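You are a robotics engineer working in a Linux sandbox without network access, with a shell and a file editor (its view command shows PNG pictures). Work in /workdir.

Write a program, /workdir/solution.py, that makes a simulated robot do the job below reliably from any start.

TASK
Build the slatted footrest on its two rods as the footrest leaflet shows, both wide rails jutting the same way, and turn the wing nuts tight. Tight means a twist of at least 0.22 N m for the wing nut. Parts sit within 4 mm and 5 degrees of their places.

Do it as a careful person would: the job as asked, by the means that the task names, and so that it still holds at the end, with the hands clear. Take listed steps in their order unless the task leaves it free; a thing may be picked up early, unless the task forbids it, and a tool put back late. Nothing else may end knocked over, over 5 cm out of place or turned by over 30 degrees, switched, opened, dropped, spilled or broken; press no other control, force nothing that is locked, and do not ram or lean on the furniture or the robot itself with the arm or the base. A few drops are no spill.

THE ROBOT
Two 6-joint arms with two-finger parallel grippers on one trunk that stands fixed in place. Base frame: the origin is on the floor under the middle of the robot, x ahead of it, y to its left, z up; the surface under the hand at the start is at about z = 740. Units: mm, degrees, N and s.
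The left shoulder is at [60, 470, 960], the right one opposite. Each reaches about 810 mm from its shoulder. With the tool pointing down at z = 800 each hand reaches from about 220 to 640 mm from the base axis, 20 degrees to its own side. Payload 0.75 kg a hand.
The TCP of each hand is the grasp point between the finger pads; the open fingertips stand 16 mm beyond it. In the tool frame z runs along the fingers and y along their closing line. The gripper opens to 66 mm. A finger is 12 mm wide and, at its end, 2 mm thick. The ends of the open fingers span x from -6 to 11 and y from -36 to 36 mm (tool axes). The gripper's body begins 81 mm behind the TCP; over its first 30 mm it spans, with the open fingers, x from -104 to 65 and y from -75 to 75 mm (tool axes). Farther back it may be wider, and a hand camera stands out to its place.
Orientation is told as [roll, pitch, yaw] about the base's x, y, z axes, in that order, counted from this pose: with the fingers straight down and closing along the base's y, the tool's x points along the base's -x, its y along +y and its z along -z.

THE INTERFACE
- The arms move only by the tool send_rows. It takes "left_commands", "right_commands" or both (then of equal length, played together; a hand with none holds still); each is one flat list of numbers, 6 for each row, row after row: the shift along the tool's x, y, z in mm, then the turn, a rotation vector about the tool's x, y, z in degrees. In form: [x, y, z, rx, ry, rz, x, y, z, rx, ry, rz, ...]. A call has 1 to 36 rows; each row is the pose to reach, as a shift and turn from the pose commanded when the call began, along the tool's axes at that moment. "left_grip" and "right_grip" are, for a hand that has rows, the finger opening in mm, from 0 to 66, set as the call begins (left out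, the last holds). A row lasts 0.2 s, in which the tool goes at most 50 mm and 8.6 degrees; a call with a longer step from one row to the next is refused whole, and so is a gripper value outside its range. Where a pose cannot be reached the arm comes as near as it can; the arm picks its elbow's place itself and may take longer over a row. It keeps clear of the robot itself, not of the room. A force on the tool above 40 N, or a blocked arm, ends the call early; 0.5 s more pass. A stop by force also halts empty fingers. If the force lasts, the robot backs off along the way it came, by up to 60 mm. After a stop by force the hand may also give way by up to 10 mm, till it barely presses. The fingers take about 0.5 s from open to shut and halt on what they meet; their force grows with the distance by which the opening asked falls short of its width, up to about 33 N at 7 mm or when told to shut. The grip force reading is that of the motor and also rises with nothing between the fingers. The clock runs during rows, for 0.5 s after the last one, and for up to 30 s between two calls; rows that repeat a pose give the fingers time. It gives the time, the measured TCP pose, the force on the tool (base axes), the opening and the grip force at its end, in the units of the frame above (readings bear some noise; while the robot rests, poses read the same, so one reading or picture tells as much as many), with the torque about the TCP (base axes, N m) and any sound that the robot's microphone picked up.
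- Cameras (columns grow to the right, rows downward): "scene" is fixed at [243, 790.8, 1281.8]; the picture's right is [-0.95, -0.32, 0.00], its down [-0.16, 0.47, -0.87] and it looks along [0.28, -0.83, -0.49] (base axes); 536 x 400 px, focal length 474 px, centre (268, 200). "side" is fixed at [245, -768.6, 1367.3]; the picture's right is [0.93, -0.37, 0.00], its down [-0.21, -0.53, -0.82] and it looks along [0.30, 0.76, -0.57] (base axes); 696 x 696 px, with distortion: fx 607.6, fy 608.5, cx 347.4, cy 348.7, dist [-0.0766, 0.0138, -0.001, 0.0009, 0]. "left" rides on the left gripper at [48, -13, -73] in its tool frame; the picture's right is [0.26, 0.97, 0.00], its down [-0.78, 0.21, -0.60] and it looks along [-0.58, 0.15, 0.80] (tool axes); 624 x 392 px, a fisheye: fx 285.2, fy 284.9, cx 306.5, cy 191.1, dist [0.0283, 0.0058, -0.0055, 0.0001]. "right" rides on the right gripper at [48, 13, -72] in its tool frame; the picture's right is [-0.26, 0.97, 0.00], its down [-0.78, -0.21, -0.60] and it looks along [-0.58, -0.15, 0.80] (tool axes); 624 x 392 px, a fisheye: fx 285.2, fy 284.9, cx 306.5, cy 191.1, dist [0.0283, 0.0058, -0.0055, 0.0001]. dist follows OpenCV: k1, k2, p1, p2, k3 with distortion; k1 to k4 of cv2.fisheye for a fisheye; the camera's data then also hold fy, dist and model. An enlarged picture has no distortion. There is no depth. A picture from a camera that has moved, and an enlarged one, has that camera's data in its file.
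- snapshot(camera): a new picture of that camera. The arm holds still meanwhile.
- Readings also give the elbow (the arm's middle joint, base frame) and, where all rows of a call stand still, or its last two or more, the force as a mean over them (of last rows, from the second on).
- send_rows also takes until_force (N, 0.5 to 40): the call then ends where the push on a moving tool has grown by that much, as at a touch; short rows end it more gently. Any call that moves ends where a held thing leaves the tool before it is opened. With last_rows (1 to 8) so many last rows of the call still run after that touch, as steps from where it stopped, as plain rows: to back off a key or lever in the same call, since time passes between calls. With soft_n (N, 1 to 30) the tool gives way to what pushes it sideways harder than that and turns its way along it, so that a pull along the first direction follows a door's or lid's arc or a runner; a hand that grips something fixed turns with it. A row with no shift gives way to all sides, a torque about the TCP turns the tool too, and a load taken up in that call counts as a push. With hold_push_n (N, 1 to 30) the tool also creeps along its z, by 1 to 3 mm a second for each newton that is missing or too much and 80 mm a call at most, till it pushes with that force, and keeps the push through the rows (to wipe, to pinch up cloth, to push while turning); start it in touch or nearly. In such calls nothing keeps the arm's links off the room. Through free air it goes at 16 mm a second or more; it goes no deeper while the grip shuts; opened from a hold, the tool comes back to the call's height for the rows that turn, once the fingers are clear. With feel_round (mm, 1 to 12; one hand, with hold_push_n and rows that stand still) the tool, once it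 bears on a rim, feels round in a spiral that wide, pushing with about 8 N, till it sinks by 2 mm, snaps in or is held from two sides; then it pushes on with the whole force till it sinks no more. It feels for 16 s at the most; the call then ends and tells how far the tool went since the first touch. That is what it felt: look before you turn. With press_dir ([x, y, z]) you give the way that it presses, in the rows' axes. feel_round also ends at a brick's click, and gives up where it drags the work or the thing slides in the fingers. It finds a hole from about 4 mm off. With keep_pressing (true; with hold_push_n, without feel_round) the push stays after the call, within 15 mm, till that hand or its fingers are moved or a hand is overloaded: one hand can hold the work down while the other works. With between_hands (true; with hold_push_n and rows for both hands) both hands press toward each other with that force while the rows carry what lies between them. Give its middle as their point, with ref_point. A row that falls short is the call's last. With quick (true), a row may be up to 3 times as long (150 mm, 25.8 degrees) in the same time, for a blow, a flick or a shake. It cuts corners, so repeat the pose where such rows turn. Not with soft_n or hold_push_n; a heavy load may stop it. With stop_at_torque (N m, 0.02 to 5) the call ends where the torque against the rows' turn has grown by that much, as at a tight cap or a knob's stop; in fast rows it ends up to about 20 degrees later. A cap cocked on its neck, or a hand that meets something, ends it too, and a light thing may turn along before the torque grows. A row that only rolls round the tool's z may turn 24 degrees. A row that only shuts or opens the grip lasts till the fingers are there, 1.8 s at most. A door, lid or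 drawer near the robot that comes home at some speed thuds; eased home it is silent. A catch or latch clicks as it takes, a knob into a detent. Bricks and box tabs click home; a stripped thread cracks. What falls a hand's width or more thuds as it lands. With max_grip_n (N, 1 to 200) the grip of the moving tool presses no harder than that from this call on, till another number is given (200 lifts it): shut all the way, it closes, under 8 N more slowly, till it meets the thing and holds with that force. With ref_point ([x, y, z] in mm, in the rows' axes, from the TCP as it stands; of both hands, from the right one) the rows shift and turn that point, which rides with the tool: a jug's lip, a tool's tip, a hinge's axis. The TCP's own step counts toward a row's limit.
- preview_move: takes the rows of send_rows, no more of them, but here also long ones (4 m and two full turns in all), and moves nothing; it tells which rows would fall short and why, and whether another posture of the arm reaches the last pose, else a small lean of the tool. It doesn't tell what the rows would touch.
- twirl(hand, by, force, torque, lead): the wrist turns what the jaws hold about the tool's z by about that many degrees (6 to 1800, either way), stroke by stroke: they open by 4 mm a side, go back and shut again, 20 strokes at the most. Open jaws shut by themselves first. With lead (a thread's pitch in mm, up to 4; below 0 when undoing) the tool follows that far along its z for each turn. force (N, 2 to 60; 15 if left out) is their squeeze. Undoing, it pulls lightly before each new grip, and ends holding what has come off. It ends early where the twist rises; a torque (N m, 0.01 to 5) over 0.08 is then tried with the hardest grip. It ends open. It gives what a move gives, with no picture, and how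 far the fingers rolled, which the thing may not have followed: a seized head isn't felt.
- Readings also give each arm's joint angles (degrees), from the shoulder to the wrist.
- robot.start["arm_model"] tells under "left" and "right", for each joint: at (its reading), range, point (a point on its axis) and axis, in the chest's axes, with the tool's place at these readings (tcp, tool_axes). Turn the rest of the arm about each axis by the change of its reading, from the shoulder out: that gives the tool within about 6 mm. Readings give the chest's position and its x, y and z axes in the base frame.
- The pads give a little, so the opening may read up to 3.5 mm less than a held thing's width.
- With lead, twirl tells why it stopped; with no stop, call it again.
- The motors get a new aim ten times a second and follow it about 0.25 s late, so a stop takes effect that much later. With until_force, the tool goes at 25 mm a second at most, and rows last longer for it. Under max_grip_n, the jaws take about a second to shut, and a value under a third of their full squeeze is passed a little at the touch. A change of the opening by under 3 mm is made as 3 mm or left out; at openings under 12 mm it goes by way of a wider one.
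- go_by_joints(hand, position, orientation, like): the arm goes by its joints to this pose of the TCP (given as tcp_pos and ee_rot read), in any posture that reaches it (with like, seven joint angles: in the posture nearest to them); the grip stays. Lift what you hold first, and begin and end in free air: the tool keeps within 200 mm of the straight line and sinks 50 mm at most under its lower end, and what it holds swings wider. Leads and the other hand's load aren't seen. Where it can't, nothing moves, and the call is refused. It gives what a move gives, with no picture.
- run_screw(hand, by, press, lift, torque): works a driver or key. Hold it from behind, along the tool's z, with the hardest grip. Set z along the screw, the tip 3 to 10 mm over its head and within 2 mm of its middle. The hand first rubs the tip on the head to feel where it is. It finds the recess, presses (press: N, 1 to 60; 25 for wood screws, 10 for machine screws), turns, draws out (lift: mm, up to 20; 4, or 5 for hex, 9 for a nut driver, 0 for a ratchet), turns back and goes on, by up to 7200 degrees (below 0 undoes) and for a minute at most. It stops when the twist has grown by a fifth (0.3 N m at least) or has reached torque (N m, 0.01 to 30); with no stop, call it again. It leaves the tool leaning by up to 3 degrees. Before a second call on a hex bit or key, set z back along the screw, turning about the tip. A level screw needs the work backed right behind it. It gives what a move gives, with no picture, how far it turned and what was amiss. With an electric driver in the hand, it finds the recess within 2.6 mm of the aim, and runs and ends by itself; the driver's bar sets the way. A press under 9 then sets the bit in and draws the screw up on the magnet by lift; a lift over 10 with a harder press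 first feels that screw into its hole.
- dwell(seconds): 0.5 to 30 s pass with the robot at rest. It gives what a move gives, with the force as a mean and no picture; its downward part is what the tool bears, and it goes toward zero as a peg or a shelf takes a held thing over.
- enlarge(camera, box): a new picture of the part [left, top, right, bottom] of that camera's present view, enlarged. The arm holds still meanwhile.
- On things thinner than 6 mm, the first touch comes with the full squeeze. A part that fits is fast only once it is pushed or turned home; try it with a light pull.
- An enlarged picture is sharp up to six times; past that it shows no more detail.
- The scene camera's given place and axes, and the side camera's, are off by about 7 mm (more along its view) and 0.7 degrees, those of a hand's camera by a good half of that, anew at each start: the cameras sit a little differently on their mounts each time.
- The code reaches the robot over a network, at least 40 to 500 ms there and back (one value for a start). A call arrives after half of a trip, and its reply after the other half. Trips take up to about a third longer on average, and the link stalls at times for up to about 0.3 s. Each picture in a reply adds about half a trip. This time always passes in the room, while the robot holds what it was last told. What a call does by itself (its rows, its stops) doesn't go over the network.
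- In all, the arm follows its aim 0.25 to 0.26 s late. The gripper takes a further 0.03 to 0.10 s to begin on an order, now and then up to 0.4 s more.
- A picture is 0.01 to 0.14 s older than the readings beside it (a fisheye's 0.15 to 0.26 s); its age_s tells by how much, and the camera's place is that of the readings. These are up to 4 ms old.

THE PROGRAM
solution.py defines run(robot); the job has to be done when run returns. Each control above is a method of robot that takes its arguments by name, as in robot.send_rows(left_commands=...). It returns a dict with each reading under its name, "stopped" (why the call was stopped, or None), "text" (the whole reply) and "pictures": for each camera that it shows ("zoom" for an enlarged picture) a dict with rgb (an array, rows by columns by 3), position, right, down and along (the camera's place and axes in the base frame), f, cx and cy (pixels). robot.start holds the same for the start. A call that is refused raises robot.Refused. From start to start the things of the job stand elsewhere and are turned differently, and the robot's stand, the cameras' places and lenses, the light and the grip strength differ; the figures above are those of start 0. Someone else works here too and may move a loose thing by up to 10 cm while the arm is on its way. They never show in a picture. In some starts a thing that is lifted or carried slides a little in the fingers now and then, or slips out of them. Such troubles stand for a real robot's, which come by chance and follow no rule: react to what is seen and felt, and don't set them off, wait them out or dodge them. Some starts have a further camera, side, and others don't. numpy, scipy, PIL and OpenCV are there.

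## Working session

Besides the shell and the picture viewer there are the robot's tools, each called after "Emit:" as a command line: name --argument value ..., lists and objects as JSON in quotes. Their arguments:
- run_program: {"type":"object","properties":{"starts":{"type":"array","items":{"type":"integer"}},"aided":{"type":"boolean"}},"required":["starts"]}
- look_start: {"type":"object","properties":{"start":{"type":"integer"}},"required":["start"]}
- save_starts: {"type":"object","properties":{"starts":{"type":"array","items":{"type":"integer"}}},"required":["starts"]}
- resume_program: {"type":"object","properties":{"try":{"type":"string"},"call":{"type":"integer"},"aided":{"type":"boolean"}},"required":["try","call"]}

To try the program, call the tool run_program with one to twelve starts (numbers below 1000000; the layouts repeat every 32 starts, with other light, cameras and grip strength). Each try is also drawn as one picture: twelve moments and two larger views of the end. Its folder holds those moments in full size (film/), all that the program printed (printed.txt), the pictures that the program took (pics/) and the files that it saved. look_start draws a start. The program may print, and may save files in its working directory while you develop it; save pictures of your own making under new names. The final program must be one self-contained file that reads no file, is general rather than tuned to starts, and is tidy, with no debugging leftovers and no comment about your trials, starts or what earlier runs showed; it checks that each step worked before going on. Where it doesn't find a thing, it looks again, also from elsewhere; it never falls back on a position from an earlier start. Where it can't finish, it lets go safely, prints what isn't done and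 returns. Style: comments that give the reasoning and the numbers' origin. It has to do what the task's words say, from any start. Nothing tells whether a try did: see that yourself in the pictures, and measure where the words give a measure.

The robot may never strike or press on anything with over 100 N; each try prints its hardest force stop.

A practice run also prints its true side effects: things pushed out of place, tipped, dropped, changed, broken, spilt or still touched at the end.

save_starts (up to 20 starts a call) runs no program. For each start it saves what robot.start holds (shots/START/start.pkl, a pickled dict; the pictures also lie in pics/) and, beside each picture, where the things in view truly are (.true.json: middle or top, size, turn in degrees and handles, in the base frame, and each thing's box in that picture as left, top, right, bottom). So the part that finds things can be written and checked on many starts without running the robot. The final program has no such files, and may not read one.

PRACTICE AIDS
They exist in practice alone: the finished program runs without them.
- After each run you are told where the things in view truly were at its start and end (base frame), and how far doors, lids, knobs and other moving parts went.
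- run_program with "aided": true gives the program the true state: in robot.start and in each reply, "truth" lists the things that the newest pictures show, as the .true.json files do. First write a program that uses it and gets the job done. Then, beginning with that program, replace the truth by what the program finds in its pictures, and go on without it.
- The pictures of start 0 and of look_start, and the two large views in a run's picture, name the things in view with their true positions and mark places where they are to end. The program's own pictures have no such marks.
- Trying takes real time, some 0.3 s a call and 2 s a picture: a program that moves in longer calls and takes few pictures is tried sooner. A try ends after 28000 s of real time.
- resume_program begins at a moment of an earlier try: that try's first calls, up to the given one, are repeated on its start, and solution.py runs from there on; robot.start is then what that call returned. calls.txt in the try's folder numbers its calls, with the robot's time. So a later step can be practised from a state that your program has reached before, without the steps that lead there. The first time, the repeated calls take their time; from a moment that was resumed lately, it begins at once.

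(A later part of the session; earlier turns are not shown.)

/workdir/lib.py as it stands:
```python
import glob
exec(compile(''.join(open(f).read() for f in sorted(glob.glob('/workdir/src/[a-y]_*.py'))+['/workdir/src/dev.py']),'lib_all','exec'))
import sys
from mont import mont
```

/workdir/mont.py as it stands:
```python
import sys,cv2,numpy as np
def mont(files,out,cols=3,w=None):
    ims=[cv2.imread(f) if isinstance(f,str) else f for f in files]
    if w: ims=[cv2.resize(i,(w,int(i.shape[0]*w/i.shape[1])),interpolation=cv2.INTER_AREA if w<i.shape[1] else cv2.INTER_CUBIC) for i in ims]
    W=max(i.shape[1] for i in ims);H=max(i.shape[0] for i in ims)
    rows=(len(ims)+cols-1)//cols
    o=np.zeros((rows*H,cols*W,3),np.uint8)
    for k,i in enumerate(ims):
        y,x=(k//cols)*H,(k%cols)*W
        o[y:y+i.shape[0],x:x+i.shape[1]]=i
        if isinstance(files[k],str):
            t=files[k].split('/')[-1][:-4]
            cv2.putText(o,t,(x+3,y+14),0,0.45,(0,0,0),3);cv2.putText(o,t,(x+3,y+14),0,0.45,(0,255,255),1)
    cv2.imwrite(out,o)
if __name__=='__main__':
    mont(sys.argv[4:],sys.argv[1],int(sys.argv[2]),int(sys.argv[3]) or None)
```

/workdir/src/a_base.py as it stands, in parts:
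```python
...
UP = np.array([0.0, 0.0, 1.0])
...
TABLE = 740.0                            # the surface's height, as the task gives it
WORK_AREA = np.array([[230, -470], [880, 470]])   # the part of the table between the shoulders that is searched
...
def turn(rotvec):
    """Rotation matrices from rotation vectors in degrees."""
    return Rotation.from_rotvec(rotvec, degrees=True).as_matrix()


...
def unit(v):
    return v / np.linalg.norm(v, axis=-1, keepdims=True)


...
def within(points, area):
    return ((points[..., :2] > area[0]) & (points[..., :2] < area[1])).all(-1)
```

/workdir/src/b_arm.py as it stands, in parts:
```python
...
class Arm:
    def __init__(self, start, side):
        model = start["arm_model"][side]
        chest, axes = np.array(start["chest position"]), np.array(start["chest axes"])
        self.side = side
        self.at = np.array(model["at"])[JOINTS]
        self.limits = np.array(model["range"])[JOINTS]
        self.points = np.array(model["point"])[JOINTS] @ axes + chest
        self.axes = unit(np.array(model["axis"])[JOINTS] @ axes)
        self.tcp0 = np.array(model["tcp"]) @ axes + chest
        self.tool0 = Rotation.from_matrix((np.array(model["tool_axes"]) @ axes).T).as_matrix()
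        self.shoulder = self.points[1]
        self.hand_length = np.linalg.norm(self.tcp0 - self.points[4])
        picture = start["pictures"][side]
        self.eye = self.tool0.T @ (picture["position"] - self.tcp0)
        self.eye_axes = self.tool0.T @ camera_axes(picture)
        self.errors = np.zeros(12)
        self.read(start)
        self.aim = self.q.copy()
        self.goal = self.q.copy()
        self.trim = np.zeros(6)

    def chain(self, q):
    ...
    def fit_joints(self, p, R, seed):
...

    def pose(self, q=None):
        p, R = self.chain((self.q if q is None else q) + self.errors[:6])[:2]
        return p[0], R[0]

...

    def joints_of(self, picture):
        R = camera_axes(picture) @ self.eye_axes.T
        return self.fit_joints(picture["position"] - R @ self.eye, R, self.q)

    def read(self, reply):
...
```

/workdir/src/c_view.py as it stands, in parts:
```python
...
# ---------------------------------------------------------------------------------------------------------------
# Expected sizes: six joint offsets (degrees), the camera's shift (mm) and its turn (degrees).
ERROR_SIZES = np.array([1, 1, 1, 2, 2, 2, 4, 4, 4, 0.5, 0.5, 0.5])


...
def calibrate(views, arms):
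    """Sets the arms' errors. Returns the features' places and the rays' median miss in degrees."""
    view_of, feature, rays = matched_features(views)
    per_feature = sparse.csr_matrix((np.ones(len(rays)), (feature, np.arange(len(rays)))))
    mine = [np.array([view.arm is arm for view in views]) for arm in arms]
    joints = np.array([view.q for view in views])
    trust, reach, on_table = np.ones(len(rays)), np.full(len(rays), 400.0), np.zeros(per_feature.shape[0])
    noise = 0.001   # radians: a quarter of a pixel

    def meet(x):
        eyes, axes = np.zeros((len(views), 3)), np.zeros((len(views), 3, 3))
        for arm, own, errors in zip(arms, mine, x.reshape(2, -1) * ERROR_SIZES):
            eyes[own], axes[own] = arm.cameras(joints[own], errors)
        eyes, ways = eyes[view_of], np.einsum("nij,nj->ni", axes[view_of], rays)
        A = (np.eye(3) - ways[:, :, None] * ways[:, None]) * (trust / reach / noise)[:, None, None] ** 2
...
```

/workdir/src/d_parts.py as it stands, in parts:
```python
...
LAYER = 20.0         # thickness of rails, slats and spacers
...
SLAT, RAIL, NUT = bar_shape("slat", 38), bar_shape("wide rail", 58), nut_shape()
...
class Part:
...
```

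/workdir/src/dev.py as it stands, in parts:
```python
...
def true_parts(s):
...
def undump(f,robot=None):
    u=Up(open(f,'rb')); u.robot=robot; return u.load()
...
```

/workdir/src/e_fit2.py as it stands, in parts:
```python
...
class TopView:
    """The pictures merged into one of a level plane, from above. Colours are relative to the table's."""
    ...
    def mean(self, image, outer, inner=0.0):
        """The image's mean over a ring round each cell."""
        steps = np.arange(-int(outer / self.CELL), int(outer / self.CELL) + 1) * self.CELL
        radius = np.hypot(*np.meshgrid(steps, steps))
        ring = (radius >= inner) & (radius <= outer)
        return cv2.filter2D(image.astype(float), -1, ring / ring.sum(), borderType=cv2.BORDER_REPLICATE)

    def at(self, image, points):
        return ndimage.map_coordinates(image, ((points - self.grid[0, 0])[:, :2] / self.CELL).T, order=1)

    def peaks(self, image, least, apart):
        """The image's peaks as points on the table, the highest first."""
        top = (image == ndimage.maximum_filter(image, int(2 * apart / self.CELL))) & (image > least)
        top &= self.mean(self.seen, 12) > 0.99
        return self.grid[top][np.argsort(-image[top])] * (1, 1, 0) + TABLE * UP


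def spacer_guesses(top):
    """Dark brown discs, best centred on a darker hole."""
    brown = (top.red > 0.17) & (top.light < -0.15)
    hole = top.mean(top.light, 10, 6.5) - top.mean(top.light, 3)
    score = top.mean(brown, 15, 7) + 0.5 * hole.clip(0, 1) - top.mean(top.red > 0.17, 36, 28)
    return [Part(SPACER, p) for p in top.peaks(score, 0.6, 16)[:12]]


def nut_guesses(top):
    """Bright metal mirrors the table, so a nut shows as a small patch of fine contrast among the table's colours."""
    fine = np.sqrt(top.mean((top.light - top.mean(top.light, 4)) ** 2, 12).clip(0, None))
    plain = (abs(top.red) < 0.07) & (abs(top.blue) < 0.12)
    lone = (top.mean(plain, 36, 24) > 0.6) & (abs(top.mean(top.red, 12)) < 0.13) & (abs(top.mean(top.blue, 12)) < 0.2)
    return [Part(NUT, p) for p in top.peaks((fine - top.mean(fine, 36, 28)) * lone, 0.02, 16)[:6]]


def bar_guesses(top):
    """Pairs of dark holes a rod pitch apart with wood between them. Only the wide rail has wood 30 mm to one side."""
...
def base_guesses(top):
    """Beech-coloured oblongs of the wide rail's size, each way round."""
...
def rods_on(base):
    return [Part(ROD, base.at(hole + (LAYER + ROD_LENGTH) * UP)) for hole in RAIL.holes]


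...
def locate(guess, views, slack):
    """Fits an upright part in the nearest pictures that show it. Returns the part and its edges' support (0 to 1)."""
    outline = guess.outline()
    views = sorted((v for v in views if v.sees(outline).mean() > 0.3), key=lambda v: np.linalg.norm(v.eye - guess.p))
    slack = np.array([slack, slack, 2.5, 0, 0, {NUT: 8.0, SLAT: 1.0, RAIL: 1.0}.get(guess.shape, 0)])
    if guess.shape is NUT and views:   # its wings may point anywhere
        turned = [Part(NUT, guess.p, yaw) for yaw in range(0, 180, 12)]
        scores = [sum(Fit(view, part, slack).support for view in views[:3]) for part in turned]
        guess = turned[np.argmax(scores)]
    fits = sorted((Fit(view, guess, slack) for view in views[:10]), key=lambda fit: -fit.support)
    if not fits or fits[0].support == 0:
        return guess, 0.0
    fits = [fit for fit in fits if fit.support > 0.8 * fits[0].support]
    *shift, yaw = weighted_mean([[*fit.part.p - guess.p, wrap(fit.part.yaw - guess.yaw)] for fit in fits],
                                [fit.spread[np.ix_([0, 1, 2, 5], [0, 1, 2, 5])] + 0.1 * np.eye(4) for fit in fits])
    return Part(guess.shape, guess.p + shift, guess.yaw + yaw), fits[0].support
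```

```bash
cd /workdir; python3 - <<'E'
s=open('/workdir/src/e_fit2.py').read()
s=s.replace("""    return Part(guess.shape, guess.p + shift, guess.yaw + yaw), fits[0].support
""","""    part = Part(guess.shape, guess.p + shift, guess.yaw + yaw)
    # Chance edges lie elsewhere in each picture, so the support counts at the one agreed place.
    supports = sorted(Fit(view, part, [0.4, 0.4, 0.4, 0, 0, 0.2]).support for view in views[:6])
    return part, np.mean(supports[len(supports) // 2:])
""")
open('/workdir/src/e_fit2.py','w').write(s)
E
cat > t6.py <<'E'
from lib import *
for f in sorted(glob.glob('runs/017*/data.pkl')):
    m,views,cloud,close,res=undump(f); st=int(f.split('start')[1].split('/')[0]); P=true_parts(st); t=time.time()
    T=TopView(views,760,WORK_AREA); T2=TopView(views,752,WORK_AREA); print('==',st); found=[]; S={}
    for g in spacer_guesses(T)+nut_guesses(T2)+bar_guesses(T):
        p,s=locate(g,views,5); q=min((q for q in P if q.shape is p.shape),key=lambda q:np.linalg.norm(q.p-p.p))
        ok=np.linalg.norm(q.p-p.p)<25; S.setdefault((p.shape.name,bool(ok)),[]).append(round(float(s),2))
        if ok: found.append((p,q))
    for g in base_guesses(T):
        p,s=locate(g,views,5); R=[locate(r,views,4) for r in rods_on(p)]; S.setdefault('rods',[]).append(round(float(min(s for r,s in R)),2))
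    print(S); X=np.array([p.p for p,q in found]); A=np.c_[np.ones(len(X)),(X[:,:2]-[550,0])/1000]; x=np.linalg.lstsq(A,X[:,2])[0]; print('  plane',x,X[:,2]-A@x)
    for q in P:
        if not any(q is b for a,b in found): print('  missing',q.p,[T.at(T.mean(i,15,9),q.p[None]+found[0][0].p-found[0][1].p) for i in(T.light,T.red)])
    for p0,v,_ in close:
        for p,q in found:
            if q.shape is p0.shape and np.linalg.norm(q.p-p0.p)<1:
                F=Fit(v,p,[4,4,3,0,0,2 if p.shape is NUT else .6]); print('    ',p.shape.name,F.part.p-p.p,'%.2f'%F.support,end='')
    print()
E
python3 t6.py | sed 's/array//g;s/np.float64//g'
```

```text
== 0
{('spacer', True): [0.86, 0.87, 0.87, 0.86, 0.86, 0.87, 0.85, 0.85, 0.85, 0.85, 0.85, 0.85], ('wing nut', True): [0.81, 0.67], ('wing nut', False): [0.36, 0.37, 0.43, 0.36], ('slat', False): [0.75], ('wide rail', True): [0.89], ('slat', True): [0.89, 0.84], 'rods': [0.12, 0.17, 0.87, 0.22]}
  plane [739.82   1.03   1.21] [-0.14  0.18  0.21 -0.26 -0.3   0.22  0.04  0.04  0.04  0.03  0.05  0.04 -0.31 -0.15 -0.36  0.37  0.28]
  missing [678. 258. 740.] [([-0.68]), ([0.31])]
  missing [664. 348. 740.] [([-0.79]), ([0.34])]
     spacer [ 0.63 -0.02  0.49] 0.92     spacer [ 0.65 -0.02  0.48] 0.92     spacer [ 0.61 -0.03  0.49] 0.92     spacer [ 0.62 -0.02  0.49] 0.92     spacer [ 0.63 -0.04  0.48] 0.92     spacer [ 0.64 -0.03  0.48] 0.92     spacer [0.97 0.17 0.12] 0.93     spacer [0.99 0.18 0.08] 0.92     spacer [1.   0.19 0.07] 0.92     wing nut [0.8  0.05 0.65] 0.72     wing nut [ 0.9  -0.14  0.49] 0.70     slat [0.63 0.18 0.72] 0.96     slat [0.96 0.51 1.09] 0.95     wide rail [1.02 0.55 1.07] 0.92
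== 12
{('spacer', True): [0.92, 0.92, 0.91, 0.91, 0.91, 0.93, 0.93, 0.91, 0.91, 0.91, 0.91, 0.91], ('wing nut', True): [0.8, 0.8], ('wing nut', False): [0.42, 0.35, 0.45, 0.41], ('slat', False): [0.65], ('wide rail', True): [0.81], ('slat', True): [0.84, 0.83], 'rods': [0.06, 0.12, 0.18, 0.09, 0.8, 0.25]}
  plane [738.75  -4.04   1.48] [-0.06 -0.06  0.33  0.34  0.26 -0.03 -0.05 -0.1  -0.13 -0.13 -0.12 -0.15 -0.78  0.56 -0.18  0.23  0.07]
  missing [607. 315. 740.] [([-0.59]), ([0.35])]
  missing [729. 337. 740.] [([-0.66]), ([0.32])]
     spacer [ 0.73 -0.09 -0.48] 0.92     spacer [ 0.73 -0.1  -0.48] 0.92     spacer [ 0.68 -0.09 -0.41] 0.92     spacer [ 0.43 -0.66 -0.53] 0.92     spacer [ 0.41 -0.65 -0.53] 0.92     wing nut [ 1.03 -0.34  0.19] 0.74     wing nut [0.98 0.38 1.05] 0.73     slat [-0.14  0.45  0.16] 0.93     slat [0.21 0.62 0.22] 0.92     wide rail [ 1.33  0.7  -0.29] 0.87
== 13
{('spacer', True): [0.84, 0.84, 0.85, 0.85, 0.84, 0.8, 0.84], ('spacer', False): [0.26, 0.39, 0.42, 0.39], ('wing nut', True): [0.71, 0.71], ('wing nut', False): [0.3, 0.34, 0.44, 0.31], ('slat', False): [0.78], ('wide rail', True): [0.91], ('slat', True): [0.89, 0.92], 'rods': [0.04, 0.14, 0.83, 0.25]}
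  plane [737.03  -5.7    1.64] [-0.16 -0.16 -0.28 -0.02  0.31  0.25 -0.05 -0.27  0.39 -0.27  0.24  0.01]
     spacer [ 0.78  0.23 -0.8 ] 0.90     spacer [ 0.78  0.22 -0.8 ] 0.90     spacer [ 0.85  0.65 -0.71] 0.91     wing nut [ 0.08 -0.92 -0.42] 0.67     wing nut [-1.39 -0.25 -1.45] 0.70     slat [0.71 4.44 1.38] 0.29     slat [-0.32 -0.28 -1.17] 0.97     wide rail [ 0.27  0.32 -0.71] 0.92
== 26
{('spacer', True): [0.86, 0.86, 0.84, 0.84, 0.84, 0.84, 0.84, 0.84, 0.86, 0.84, 0.84, 0.86], ('wing nut', True): [0.77, 0.64], ('wing nut', False): [0.4, 0.33, 0.34, 0.32], ('slat', False): [0.78], ('wide rail', True): [0.92], ('slat', True): [0.88, 0.89], 'rods': [0.22, 0.19, 0.87, 0.22]}
  plane [739.68   1.44  -0.13] [ 0.02 -0.    0.07  0.02  0.02  0.07  0.03  0.03  0.29 -0.03  0.08 -0.38 -0.1  -0.17 -0.23  0.1   0.17]
     spacer [0.7  0.38 0.6 ] 0.91     spacer [0.72 0.42 0.65] 0.91     spacer [0.7  0.43 0.65] 0.91     spacer [0.69 0.4  0.6 ] 0.91     spacer [0.69 0.43 0.64] 0.91     spacer [0.7  0.41 0.64] 0.91     spacer [0.51 0.27 0.13] 0.91     spacer [0.49 0.28 0.16] 0.91     wing nut [0.81 0.33 0.53] 0.67     wing nut [-1.11  1.22  0.53] 0.66     slat [0.85 0.24 0.74] 0.97     slat [1.16 0.58 0.69] 0.96     wide rail [0.97 0.82 0.44] 0.95
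== 28
{('spacer', True): [0.81, 0.81, 0.81, 0.83, 0.85, 0.82, 0.83, 0.84], ('spacer', False): [0.4, 0.42, 0.31], ('wing nut', True): [0.71, 0.75], ('wing nut', False): [0.44, 0.42, 0.36, 0.34], ('slat', False): [0.77], ('wide rail', True): [0.91], ('slat', True): [0.94, 0.91], 'rods': [0.22, 0.18, 0.85, 0.29]}
  plane [739.53  -0.08  -1.08] [ 0.29  0.29  0.25 -0.5  -0.06  0.09 -0.19 -0.05 -0.11  0.06 -0.12  0.1  -0.07]
     spacer [ 1.35 -0.13  0.51] 0.89     spacer [ 1.36 -0.15  0.5 ] 0.89     spacer [ 1.32 -0.13  0.54] 0.89     spacer [1.14 0.52 0.9 ] 0.90     wing nut [ 0.95 -0.47  0.67] 0.66     wing nut [ 1.35 -0.05  0.14] 0.71     slat [0.34 0.78 0.29] 0.97     slat [0.38 0.6  0.21] 0.96     wide rail [1.19 0.66 0.22] 0.93
== 4
{('spacer', True): [0.84, 0.86, 0.87, 0.87, 0.87, 0.89, 0.87, 0.88], ('spacer', False): [0.38, 0.48, 0.37], ('wing nut', True): [0.7, 0.73], ('wing nut', False): [0.3, 0.35, 0.41, 0.41], ('slat', False): [0.8], ('wide rail', True): [0.91], ('slat', True): [0.93, 0.91], 'rods': [0.15, 0.14, 0.86, 0.39]}
  plane [737.49  -6.82   0.7 ] [-0.37  0.23  0.08 -0.37 -0.38 -0.03 -0.35 -0.01 -0.86  2.22 -0.42  0.16  0.11]
     spacer [ 0.81  0.6  -0.64] 0.91     spacer [ 0.91  0.51 -0.39] 0.92     spacer [ 0.9   0.49 -0.37] 0.92     spacer [ 0.93  0.51 -0.41] 0.92     wing nut [-0.41 -0.1  -2.41] 0.69     wing nut [ 0.46 -0.02  0.12] 0.71     slat [ 1.26 -6.34  0.59] 0.61     slat [ 0.27  0.68 -0.31] 0.97     wide rail [0.83 0.32 0.1 ] 0.93
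== 9
{('spacer', True): [0.88, 0.84, 0.88, 0.84, 0.85, 0.85, 0.85, 0.85, 0.86, 0.84, 0.85, 0.86], ('wing nut', True): [0.74, 0.64], ('wing nut', False): [0.42, 0.43, 0.42, 0.3], ('slat', False): [0.7], ('wide rail', True): [0.84], ('slat', True): [0.81, 0.84], 'rods': [0.17, 0.08, 0.78, 0.18]}
  plane [740.28  -4.26   4.25] [ 0.32  0.29  0.31  0.28  0.24  0.25  0.21  0.22  0.11  0.31  0.02 -0.67 -0.46 -1.15 -0.23 -0.17  0.11]
     spacer [ 2.46  0.93 -0.8 ] 0.90     spacer [ 2.46  0.92 -0.8 ] 0.90     spacer [ 2.44  0.93 -0.77] 0.90     spacer [ 2.44  0.92 -0.78] 0.90     spacer [ 3.94  1.4  -1.35] 0.92     spacer [ 3.92  1.31 -1.32] 0.92     spacer [ 3.92  1.39 -1.34] 0.92     spacer [ 3.9   1.31 -1.31] 0.92     wing nut [ 2.22 -0.01  0.68] 0.75     wing nut [ 3.37 -0.58  1.22] 0.66     slat [0.17 2.2  0.23] 0.45     slat [-1.23  0.29 -0.02] 0.89     wide rail [0.65 0.35 0.07] 0.88
```

```bash
cd /workdir; python3 - <<'E'
s=open('/workdir/src/b_arm.py').read()
s=s.replace("self.errors = np.zeros(12)","self.errors = np.zeros(15)")
old=s[s.index("    def pose(self"):s.index("    def joints_of")]
new='''    def true_poses(self, q, errors):
        p, R = self.chain(q + errors[:6])[:2]
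        tilt = turn([*errors[13:], 0])
        return p @ tilt.T + errors[12] * UP, tilt @ R

    def pose(self, q=None):
        return tuple(a[0] for a in self.true_poses(self.q if q is None else q, self.errors))

    def solve(self, p, R, seed):
        """Joint angles for a pose, or for the nearest one that doesn't stretch the arm straight."""
        back = turn([*self.errors[13:], 0]).T
        p, R = back @ (p - self.errors[12] * UP), back @ R
        wrist = p - self.hand_length * R[:, 2] - self.shoulder
        p = p - unit(wrist) * max(0.0, np.linalg.norm(wrist) - 602)
        return self.fit_joints(p, R, seed + self.errors[:6]) - self.errors[:6]

    def cameras(self, q, errors=None):
        errors = self.errors if errors is None else errors
        p, R = self.true_poses(q, errors)
        return p + R @ (self.eye + errors[6:9]), R @ turn(errors[9:12]) @ self.eye_axes

'''
s=s.replace(old,new); open('/workdir/src/b_arm.py','w').write(s)
s=open('/workdir/src/c_view.py').read()
s=s.replace('''# Expected sizes: six joint offsets (degrees), the camera's shift (mm) and its turn (degrees).
ERROR_SIZES = np.array([1, 1, 1, 2, 2, 2, 4, 4, 4, 0.5, 0.5, 0.5])
''','''# Expected sizes: six joint offsets (degrees), the camera's shift (mm) and its turn (degrees) for each arm, and for
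# both arms together the stand's height (mm) and tilt (degrees).
ARM_ERRORS, STAND_ERRORS = [1.5, 0.7, 0.7, 3, 3, 3, 4, 4, 4, 0.5, 0.5, 0.5], [5, 0.4, 0.4]
''')
old=s[s.index("    trust, reach, on_table"):]
new='''    trust, reach = np.ones(len(rays)), np.full(len(rays), 400.0)
    level, on_level = np.zeros((2, per_feature.shape[0]))
    noise = 0.001   # radians: a quarter of a pixel

    def errors_of(x):
        x = x * [*ARM_ERRORS, *ARM_ERRORS, *STAND_ERRORS]
        return np.r_[x[:12], x[24:]], x[12:]

    def meet(x):
        eyes, axes = np.zeros((len(views), 3)), np.zeros((len(views), 3, 3))
        for arm, own, errors in zip(arms, mine, errors_of(x)):
            eyes[own], axes[own] = arm.cameras(joints[own], errors)
        eyes, ways = eyes[view_of], np.einsum("nij,nj->ni", axes[view_of], rays)
        A = (np.eye(3) - ways[:, :, None] * ways[:, None]) * (trust / reach / noise)[:, None, None] ** 2
        N = (per_feature @ A.reshape(-1, 9)).reshape(-1, 3, 3) + 1e-9 * np.eye(3)
        b = per_feature @ np.einsum("nij,nj->ni", A, eyes)
        sharpness = np.linalg.det(N)
        N[:, 2, 2] += on_level ** 2
        b[:, 2] += on_level ** 2 * level
        points = np.linalg.solve(N, b[..., None])[..., 0]
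        return points, points[feature] - eyes, ways, sharpness

    def misses(x):
        points, sight, ways, _ = meet(x)
        return np.r_[((unit(sight) - ways) * trust[:, None] / noise).ravel(), on_level * (points[:, 2] - level), x]

    # False matches are weighed down by steps. Once the rays meet, features on the table and on the parts' top faces
    # are held to those two levels as well; that fixes the stand's height and tilt.
    x = np.zeros(27)
    for tolerance, band in zip((80, 40, 20, 10, 5, 3, 2, 2, 2, 2, 2), (0, 0, 0, 0, 0, 0, 4, 2, 1, 0.7, 0.7)):
        on_level[:] = 0
        for _ in range(3):
            points, sight, ways, sharpness = meet(x)
            miss = np.linalg.norm(unit(sight) - ways, axis=1)
            reach[:] = np.linalg.norm(sight, axis=1).clip(100, None)
            trust[:] = 1 / np.hypot(1, miss / noise / tolerance)
        if band:
            level[:] = TABLE + LAYER * (points[:, 2] > TABLE + LAYER / 2)
            on_level[:] = within(points, WORK_AREA) / (0.4 * band + (points[:, 2] - level) ** 2 / band)
        x = least_squares(misses, x, max_nfev=3).x
    for arm, errors in zip(arms, errors_of(x)):
        arm.errors = errors
    for view in views:
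        view.locate()
    sure = (per_feature @ (miss < 3 * noise) >= 4) & (sharpness > 1)
    return points[sure], np.degrees(np.median(miss))
'''
s=s.replace(old,new); open('/workdir/src/c_view.py','w').write(s)
s=open('/workdir/src/e_fit2.py').read()
s=s.replace('''        return self.grid[top][np.argsort(-image[top])] * (1, 1, 0) + TABLE * UP
''','''        points = self.grid[top][np.argsort(-image[top])] * (1, 1, 0) + TABLE * UP
        return [p for i, p in enumerate(points) if (np.linalg.norm(points[:i] - p, axis=1) > apart).all()]
''')
open('/workdir/src/e_fit2.py','w').write(s)
s=open('t6.py').read()
s=s.replace("    T=TopView(views,760","""    for a in m.arms: a.errors=np.zeros(15)
    for v in views: v.locate()
    calibrate(views,m.arms); [c[1].locate() for c in close]; print(m.left.errors,m.right.errors[:12])
    T=TopView(views,760""").replace("print(S); ","").replace("p.shape.name,F.part.p-p.p,'%.2f'%F.support","p.shape.name[-4:],(F.part.p-p.p).round(1)")
open('t6.py','w').write(s)
E
python3 t6.py | sed 's/array//g;s/np.float64//g'
```

```text
[ 0.13  0.22 -0.49 -0.42 -0.6  -2.04 -0.31 -1.43 -5.15 -0.23 -0.61  0.26  1.35 -0.13  0.04] [ 0.54 -0.09 -0.   -1.4  -1.2   3.2  -0.64  4.2  -4.3  -0.24 -0.71  0.07]
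== 0
  plane [739.79   1.61  -0.1 ] [ 0.04 -0.    0.16 -0.38  0.17  0.07 -0.17 -0.09 -0.34  0.46  0.09]
     acer [0.7 0.  0.5]     acer [0.9 0.2 0.1]      nut [1.  0.2 0.9]      nut [ 0.9 -0.2  0.5]     slat [0.4 0.1 0.7]     slat [0.2 0.5 1.3]     rail [0.7 0.6 1.2]
[ 0.19  0.23 -0.11 -3.53  1.82 -4.56 -6.12  2.14 -0.21 -0.06 -0.45  0.21  0.35 -0.2  -0.21] [ 2.52  0.41 -0.46 -4.04 -2.53 -3.66 -2.37  2.48 -0.01  0.46  0.06 -0.09]
== 12
  plane [740.69  -0.02  -1.81] [-0.03 -0.12  0.34 -0.11 -0.09  0.01 -0.61  0.65 -0.14  0.07  0.02]
     acer [ 0.6  0.1 -0.1]     acer [ 0.3 -0.6 -0.2]      nut [ 1.2 -0.   0.3]      nut [1.1 0.4 1.1]     slat [-0.1  0.3  0.7]     slat [0.2 0.5 0.9]     rail [1.2 0.7 0.3]
[-1.82  0.24  0.36  3.74  1.11  1.8   0.62 -0.55 -0.19 -0.24 -0.08 -0.    3.4  -0.11  0.49] [ 0.95  0.26  0.24 -1.19 -1.35  3.34  2.35 -3.55 -1.14 -0.17 -0.26  0.11]
== 13
  plane [735.93 -12.     0.69] [-0.22 -0.71 -0.47  0.37 -0.53  0.7  -0.18  0.78  0.09 -0.61  0.77]
     acer [ 0.9  0.1 -1.4]     acer [ 1.   0.7 -1.1]      nut [-0.1 -1.3 -1. ]      nut [-0.4 -0.4 -1.9]     slat [-0.2  5.  -1. ]     slat [-0.7 -0.4 -2. ]     rail [-0.9 -0.2 -2.6]
[ 0.76 -0.15  0.16 -1.5   0.55  1.33 -5.61 -2.35  1.46 -0.05 -0.22 -0.01 -0.79 -0.03 -0.07] [ 0.34  0.02 -0.34 -1.7   2.29 -1.71 -3.48  0.6   3.52 -0.05 -0.22  0.04]
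== 26
  plane [739.75   3.32  -0.81] [ 0.08  0.17  0.27  0.07 -0.53  0.07 -0.29  0.01 -0.19  0.2   0.15]
     acer [0.5 0.3 0.5]     acer [0.5 0.4 0. ]      nut [0.3 0.1 0.4]      nut [-1.4  1.6  0.2]     slat [0.8 0.2 0.8]     slat [1.1 0.6 0.8]     rail [1.  0.7 0.5]
[-0.09 -0.17  0.27  0.69 -2.01 -2.64  4.27  1.12  1.48  0.26 -0.28  0.06  0.48 -0.13  0.01] [-0.13 -0.33  0.26 -0.3  -1.27  4.89  6.32  0.62  1.34 -0.38 -0.44  0.12]
== 28
  plane [739.96  -0.35  -2.87] [ 0.28 -0.43 -0.01  0.11  0.    0.   -0.08  0.17 -0.1   0.08 -0.03]
     acer [ 1.3 -0.1  0.6]     acer [1.1 0.5 0.8]      nut [ 1.  -0.4  0.6]      nut [ 1.2  0.3 -0. ]     slat [0.3 0.8 0.4]     slat [0.3 0.6 0.4]     rail [1.1 0.7 0.5]
[-0.25  0.46 -0.2  -0.8   1.61  0.64  1.5  -0.99 -6.43 -0.08  0.18 -0.02  3.15 -0.17  0.08] [ 0.87  0.32 -0.1  -1.03 -1.39 -5.43 -1.48 -0.2   4.97 -0.09 -0.17 -0.15]
== 4
  plane [738.49  -4.25  -1.83] [ 0.49  0.26  0.   -0.01 -0.12 -0.09 -0.76  0.38 -0.22  0.17 -0.11]
     acer [ 0.7  0.9 -0.3]     acer [ 0.7  0.5 -0. ]      nut [ 0.3  0.2 -0.2]      nut [ 0.  -0.2  1. ]     slat [ 1.3 -6.5  0.9]     slat [ 0.   0.6 -0.1]     rail [0.4 0.4 0.5]
[-1.09  0.23 -0.84  1.83  3.   -0.46  2.    2.65 -1.78  0.01  0.34 -0.33  1.16 -0.05  0.04] [ 2.79  0.01  0.01 -6.3  -0.46  2.83  0.73 -1.59 -0.02  0.01 -0.15  0.1 ]
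== 9
  plane [741.19  -4.13   3.41] [ 0.63  0.46  0.21  0.36  0.11 -0.62  0.04 -0.88 -0.25  0.09 -0.15]
     acer [ 2.5  1.  -0.5]     acer [ 4.1  1.4 -1.1]      nut [2.5 0.1 0.9]      nut [ 3.6 -0.8  1.6]     slat [0.2 2.1 0.4]     slat [-1.3  0.3  0.2]     rail [0.6 0.3 0.3]
```

```bash
cd /workdir && ls && ls src && wc -l src/*.py && cat mk.sh lib.py && cat src/a_base.py src/b_arm.py
```

```text
ba.py
ba0.pkl
ba1.pkl
ba2.pkl
fit2.py
fit3.py
fitm.py
geo.py
grid.py
lay.py
lib.py
mk.sh
mont.py
pics
runs
shots
solution.py
src
start0
t1.py
t2.py
t3.py
t4.py
t5.py
t6.py
t_cal.py
t_plan.py
t_sv.py
tab.py
v
a_base.py
b_arm.py
c_view.py
d_parts.py
dev.py
e_fit.py
e_fit2.py
f_plan.py
g_rig.py
kin.py
   60 src/a_base.py
  111 src/b_arm.py
  205 src/c_view.py
   91 src/d_parts.py
   38 src/dev.py
   85 src/e_fit.py
  117 src/e_fit2.py
   71 src/f_plan.py
   91 src/g_rig.py
   25 src/kin.py
  894 total
#!/bin/bash
cd /workdir; cat src/[a-y]_*.py src/dev.py - > solution.py
import glob
exec(compile(''.join(open(f).read() for f in sorted(glob.glob('/workdir/src/[a-y]_*.py'))+['/workdir/src/dev.py']),'lib_all','exec'))
import sys
from mont import mont
import copy
import itertools

import cv2
import numpy as np
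from scipy import ndimage, sparse
from scipy.optimize import least_squares
from scipy.spatial.transform import Rotation

UP = np.array([0.0, 0.0, 1.0])
TOOL_DOWN = np.diag([-1.0, 1.0, -1.0])   # the tool's axes at orientation [0, 0, 0]
TABLE = 740.0                            # the surface's height, as the task gives it
WORK_AREA = np.array([[230, -470], [880, 470]])   # the part of the table between the shoulders that is searched


class Trouble(Exception):
    """A step did not work; the text says what was seen."""


def turn(rotvec):
    """Rotation matrices from rotation vectors in degrees."""
    return Rotation.from_rotvec(rotvec, degrees=True).as_matrix()


def turn_of(matrix):
    """Rotation vectors in degrees from rotation matrices."""
    return Rotation.from_matrix(matrix).as_rotvec(degrees=True)


def heading(azimuth):
    return np.array([np.cos(np.radians(azimuth)), np.sin(np.radians(azimuth)), 0.0])


def azimuth_of(v):
    return np.degrees(np.arctan2(v[1], v[0]))


def wrap(angle, period=360.0):
    return (angle + period / 2) % period - period / 2


def unit(v):
    return v / np.linalg.norm(v, axis=-1, keepdims=True)


def stance(azimuth, lean, roll=0.0):
    """Tool axes with the fingers leaning from straight down toward the azimuth, then rolled about themselves.

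    Without roll the jaws close level, across the azimuth, and the hand's camera is on the lower side."""
    return turn([0, 0, azimuth]) @ turn([0, -lean, 0]) @ TOOL_DOWN @ turn([0, 0, roll])


def skew(v):
    out = np.zeros(v.shape + (3,))
    out[..., 2, 1], out[..., 0, 2], out[..., 1, 0] = v[..., 0], v[..., 1], v[..., 2]
    return out - np.swapaxes(out, -1, -2)


def within(points, area):
    return ((points[..., :2] > area[0]) & (points[..., :2] < area[1])).all(-1)


# ---------------------------------------------------------------------------------------------------------------
# The arms
# ---------------------------------------------------------------------------------------------------------------
JOINTS = [0, 1, 3, 4, 5, 6]   # the third of the seven listed joints is a dummy with no range
DRAG = np.array([0.15, 0.8, 0.4, 0.15, 0.2, 0.3])
BREAKAWAY = np.array([0.33, 1.5, 0.55, 0.33, 0.35, 0.6])
SAG = np.array([0.0, 0.165, 0.17, 0.0, 0.0, 0.0])


class Arm:
    def __init__(self, start, side):
        model = start["arm_model"][side]
        chest, axes = np.array(start["chest position"]), np.array(start["chest axes"])
        self.side = side
        self.at = np.array(model["at"])[JOINTS]
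        self.limits = np.array(model["range"])[JOINTS]
        self.points = np.array(model["point"])[JOINTS] @ axes + chest
        self.axes = unit(np.array(model["axis"])[JOINTS] @ axes)
        self.tcp0 = np.array(model["tcp"]) @ axes + chest
        self.tool0 = Rotation.from_matrix((np.array(model["tool_axes"]) @ axes).T).as_matrix()
        self.shoulder = self.points[1]
        self.hand_length = np.linalg.norm(self.tcp0 - self.points[4])
        picture = start["pictures"][side]
        self.eye = self.tool0.T @ (picture["position"] - self.tcp0)
        self.eye_axes = self.tool0.T @ camera_axes(picture)
        self.errors = np.zeros(15)
        self.read(start)
        self.aim = self.q.copy()
        self.goal = self.q.copy()
        self.trim = np.zeros(6)

    def chain(self, q):
        q = np.atleast_2d(q)
        R, t = np.tile(np.eye(3), (len(q), 1, 1)), np.zeros((len(q), 3))
        axes, points = [], []
        for axis, point, angle in zip(self.axes, self.points, np.radians(q - self.at).T):
            axes.append(R @ axis)
            points.append(R @ point + t)
            K = skew(axis)
            R = R @ (np.eye(3) + np.sin(angle)[:, None, None] * K + (1 - np.cos(angle))[:, None, None] * (K @ K))
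            t = points[-1] - R @ point
        return R @ self.tcp0 + t, R @ self.tool0, np.stack(axes, 1), np.stack(points, 1)

    def jacobian(self, q):
        p, R, axes, points = (a[0] for a in self.chain(q))
        return p, R, np.r_[np.radians(np.cross(axes, p - points).T), axes.T]

    def fit_joints(self, p, R, seed):
        q = np.array(seed, float)
        for _ in range(40):
            p_now, R_now, J = self.jacobian(q)
            step = np.linalg.solve(J.T @ J + 1e-4 * np.eye(6), J.T @ np.r_[p - p_now, turn_of(R @ R_now.T)])
            q += step * min(1.0, 10 / (np.abs(step).max() + 1e-9))
            if np.abs(step).max() < 1e-3:
                break
        return q

    def true_poses(self, q, errors):
        p, R = self.chain(q + errors[:6])[:2]
        tilt = turn([*errors[13:], 0])
        return p @ tilt.T + errors[12] * UP, tilt @ R

    def pose(self, q=None):
        return tuple(a[0] for a in self.true_poses(self.q if q is None else q, self.errors))

    def solve(self, p, R, seed):
        """Joint angles for a pose, or for the nearest one that doesn't stretch the arm straight."""
        back = turn([*self.errors[13:], 0]).T
        p, R = back @ (p - self.errors[12] * UP), back @ R
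        wrist = p - self.hand_length * R[:, 2] - self.shoulder
        p = p - unit(wrist) * max(0.0, np.linalg.norm(wrist) - 602)
        return self.fit_joints(p, R, seed + self.errors[:6]) - self.errors[:6]

    def cameras(self, q, errors=None):
        errors = self.errors if errors is None else errors
        p, R = self.true_poses(q, errors)
        return p + R @ (self.eye + errors[6:9]), R @ turn(errors[9:12]) @ self.eye_axes

    def joints_of(self, picture):
        R = camera_axes(picture) @ self.eye_axes.T
        return self.fit_joints(picture["position"] - R @ self.eye, R, self.q)

    def read(self, reply):
        q = np.array(reply[self.side + "_joint angles"])[JOINTS]
        p, R, J = self.jacobian(q)
        told = Rotation.from_euler("xyz", reply[self.side + "_ee_rot"], degrees=True).as_matrix() @ TOOL_DOWN
        miss = np.r_[reply[self.side + "_tcp_pos"] - p, turn_of(told @ R.T)]
        self.q = q + np.linalg.solve(J.T @ J + np.eye(6), J.T @ miss)
        self.gap = reply[self.side + "_finger_gap"]
        self.squeeze = reply[self.side + "_grip_force"]
        self.force = np.array(reply.get(self.side + "_mean force", reply[self.side + "_wrist_force"]))
        self.torque = np.array(reply[self.side + "_torque"])

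    def weight(self, q):
        p, R, axes, points = self.chain(q)
        middles = [0.3 * points[:, 1] + 0.7 * points[:, 2], (points[:, 2] + points[:, 3]) / 2,
                   (points[:, 3] + points[:, 4]) / 2, (points[:, 4] + points[:, 5]) / 2, p - 100 * R[:, :, 2]]
        torques = np.zeros((len(p), 6))
        for link, (mass, middle) in enumerate(zip((0.8, 0.32, 0.41, 0.12, 0.6), middles), 2):
            lever = (middle[:, None] - points[:, :link]) / 1000
            torques[:, :link] += (np.cross(lever, -9.81 * mass * UP) * axes[:, :link]).sum(2)
        return torques

    def bias(self, q):
        return self.trim - SAG * self.weight(q)


def camera_axes(picture):
    return Rotation.from_matrix(np.c_[picture["right"], picture["down"], picture["along"]]).as_matrix()
```

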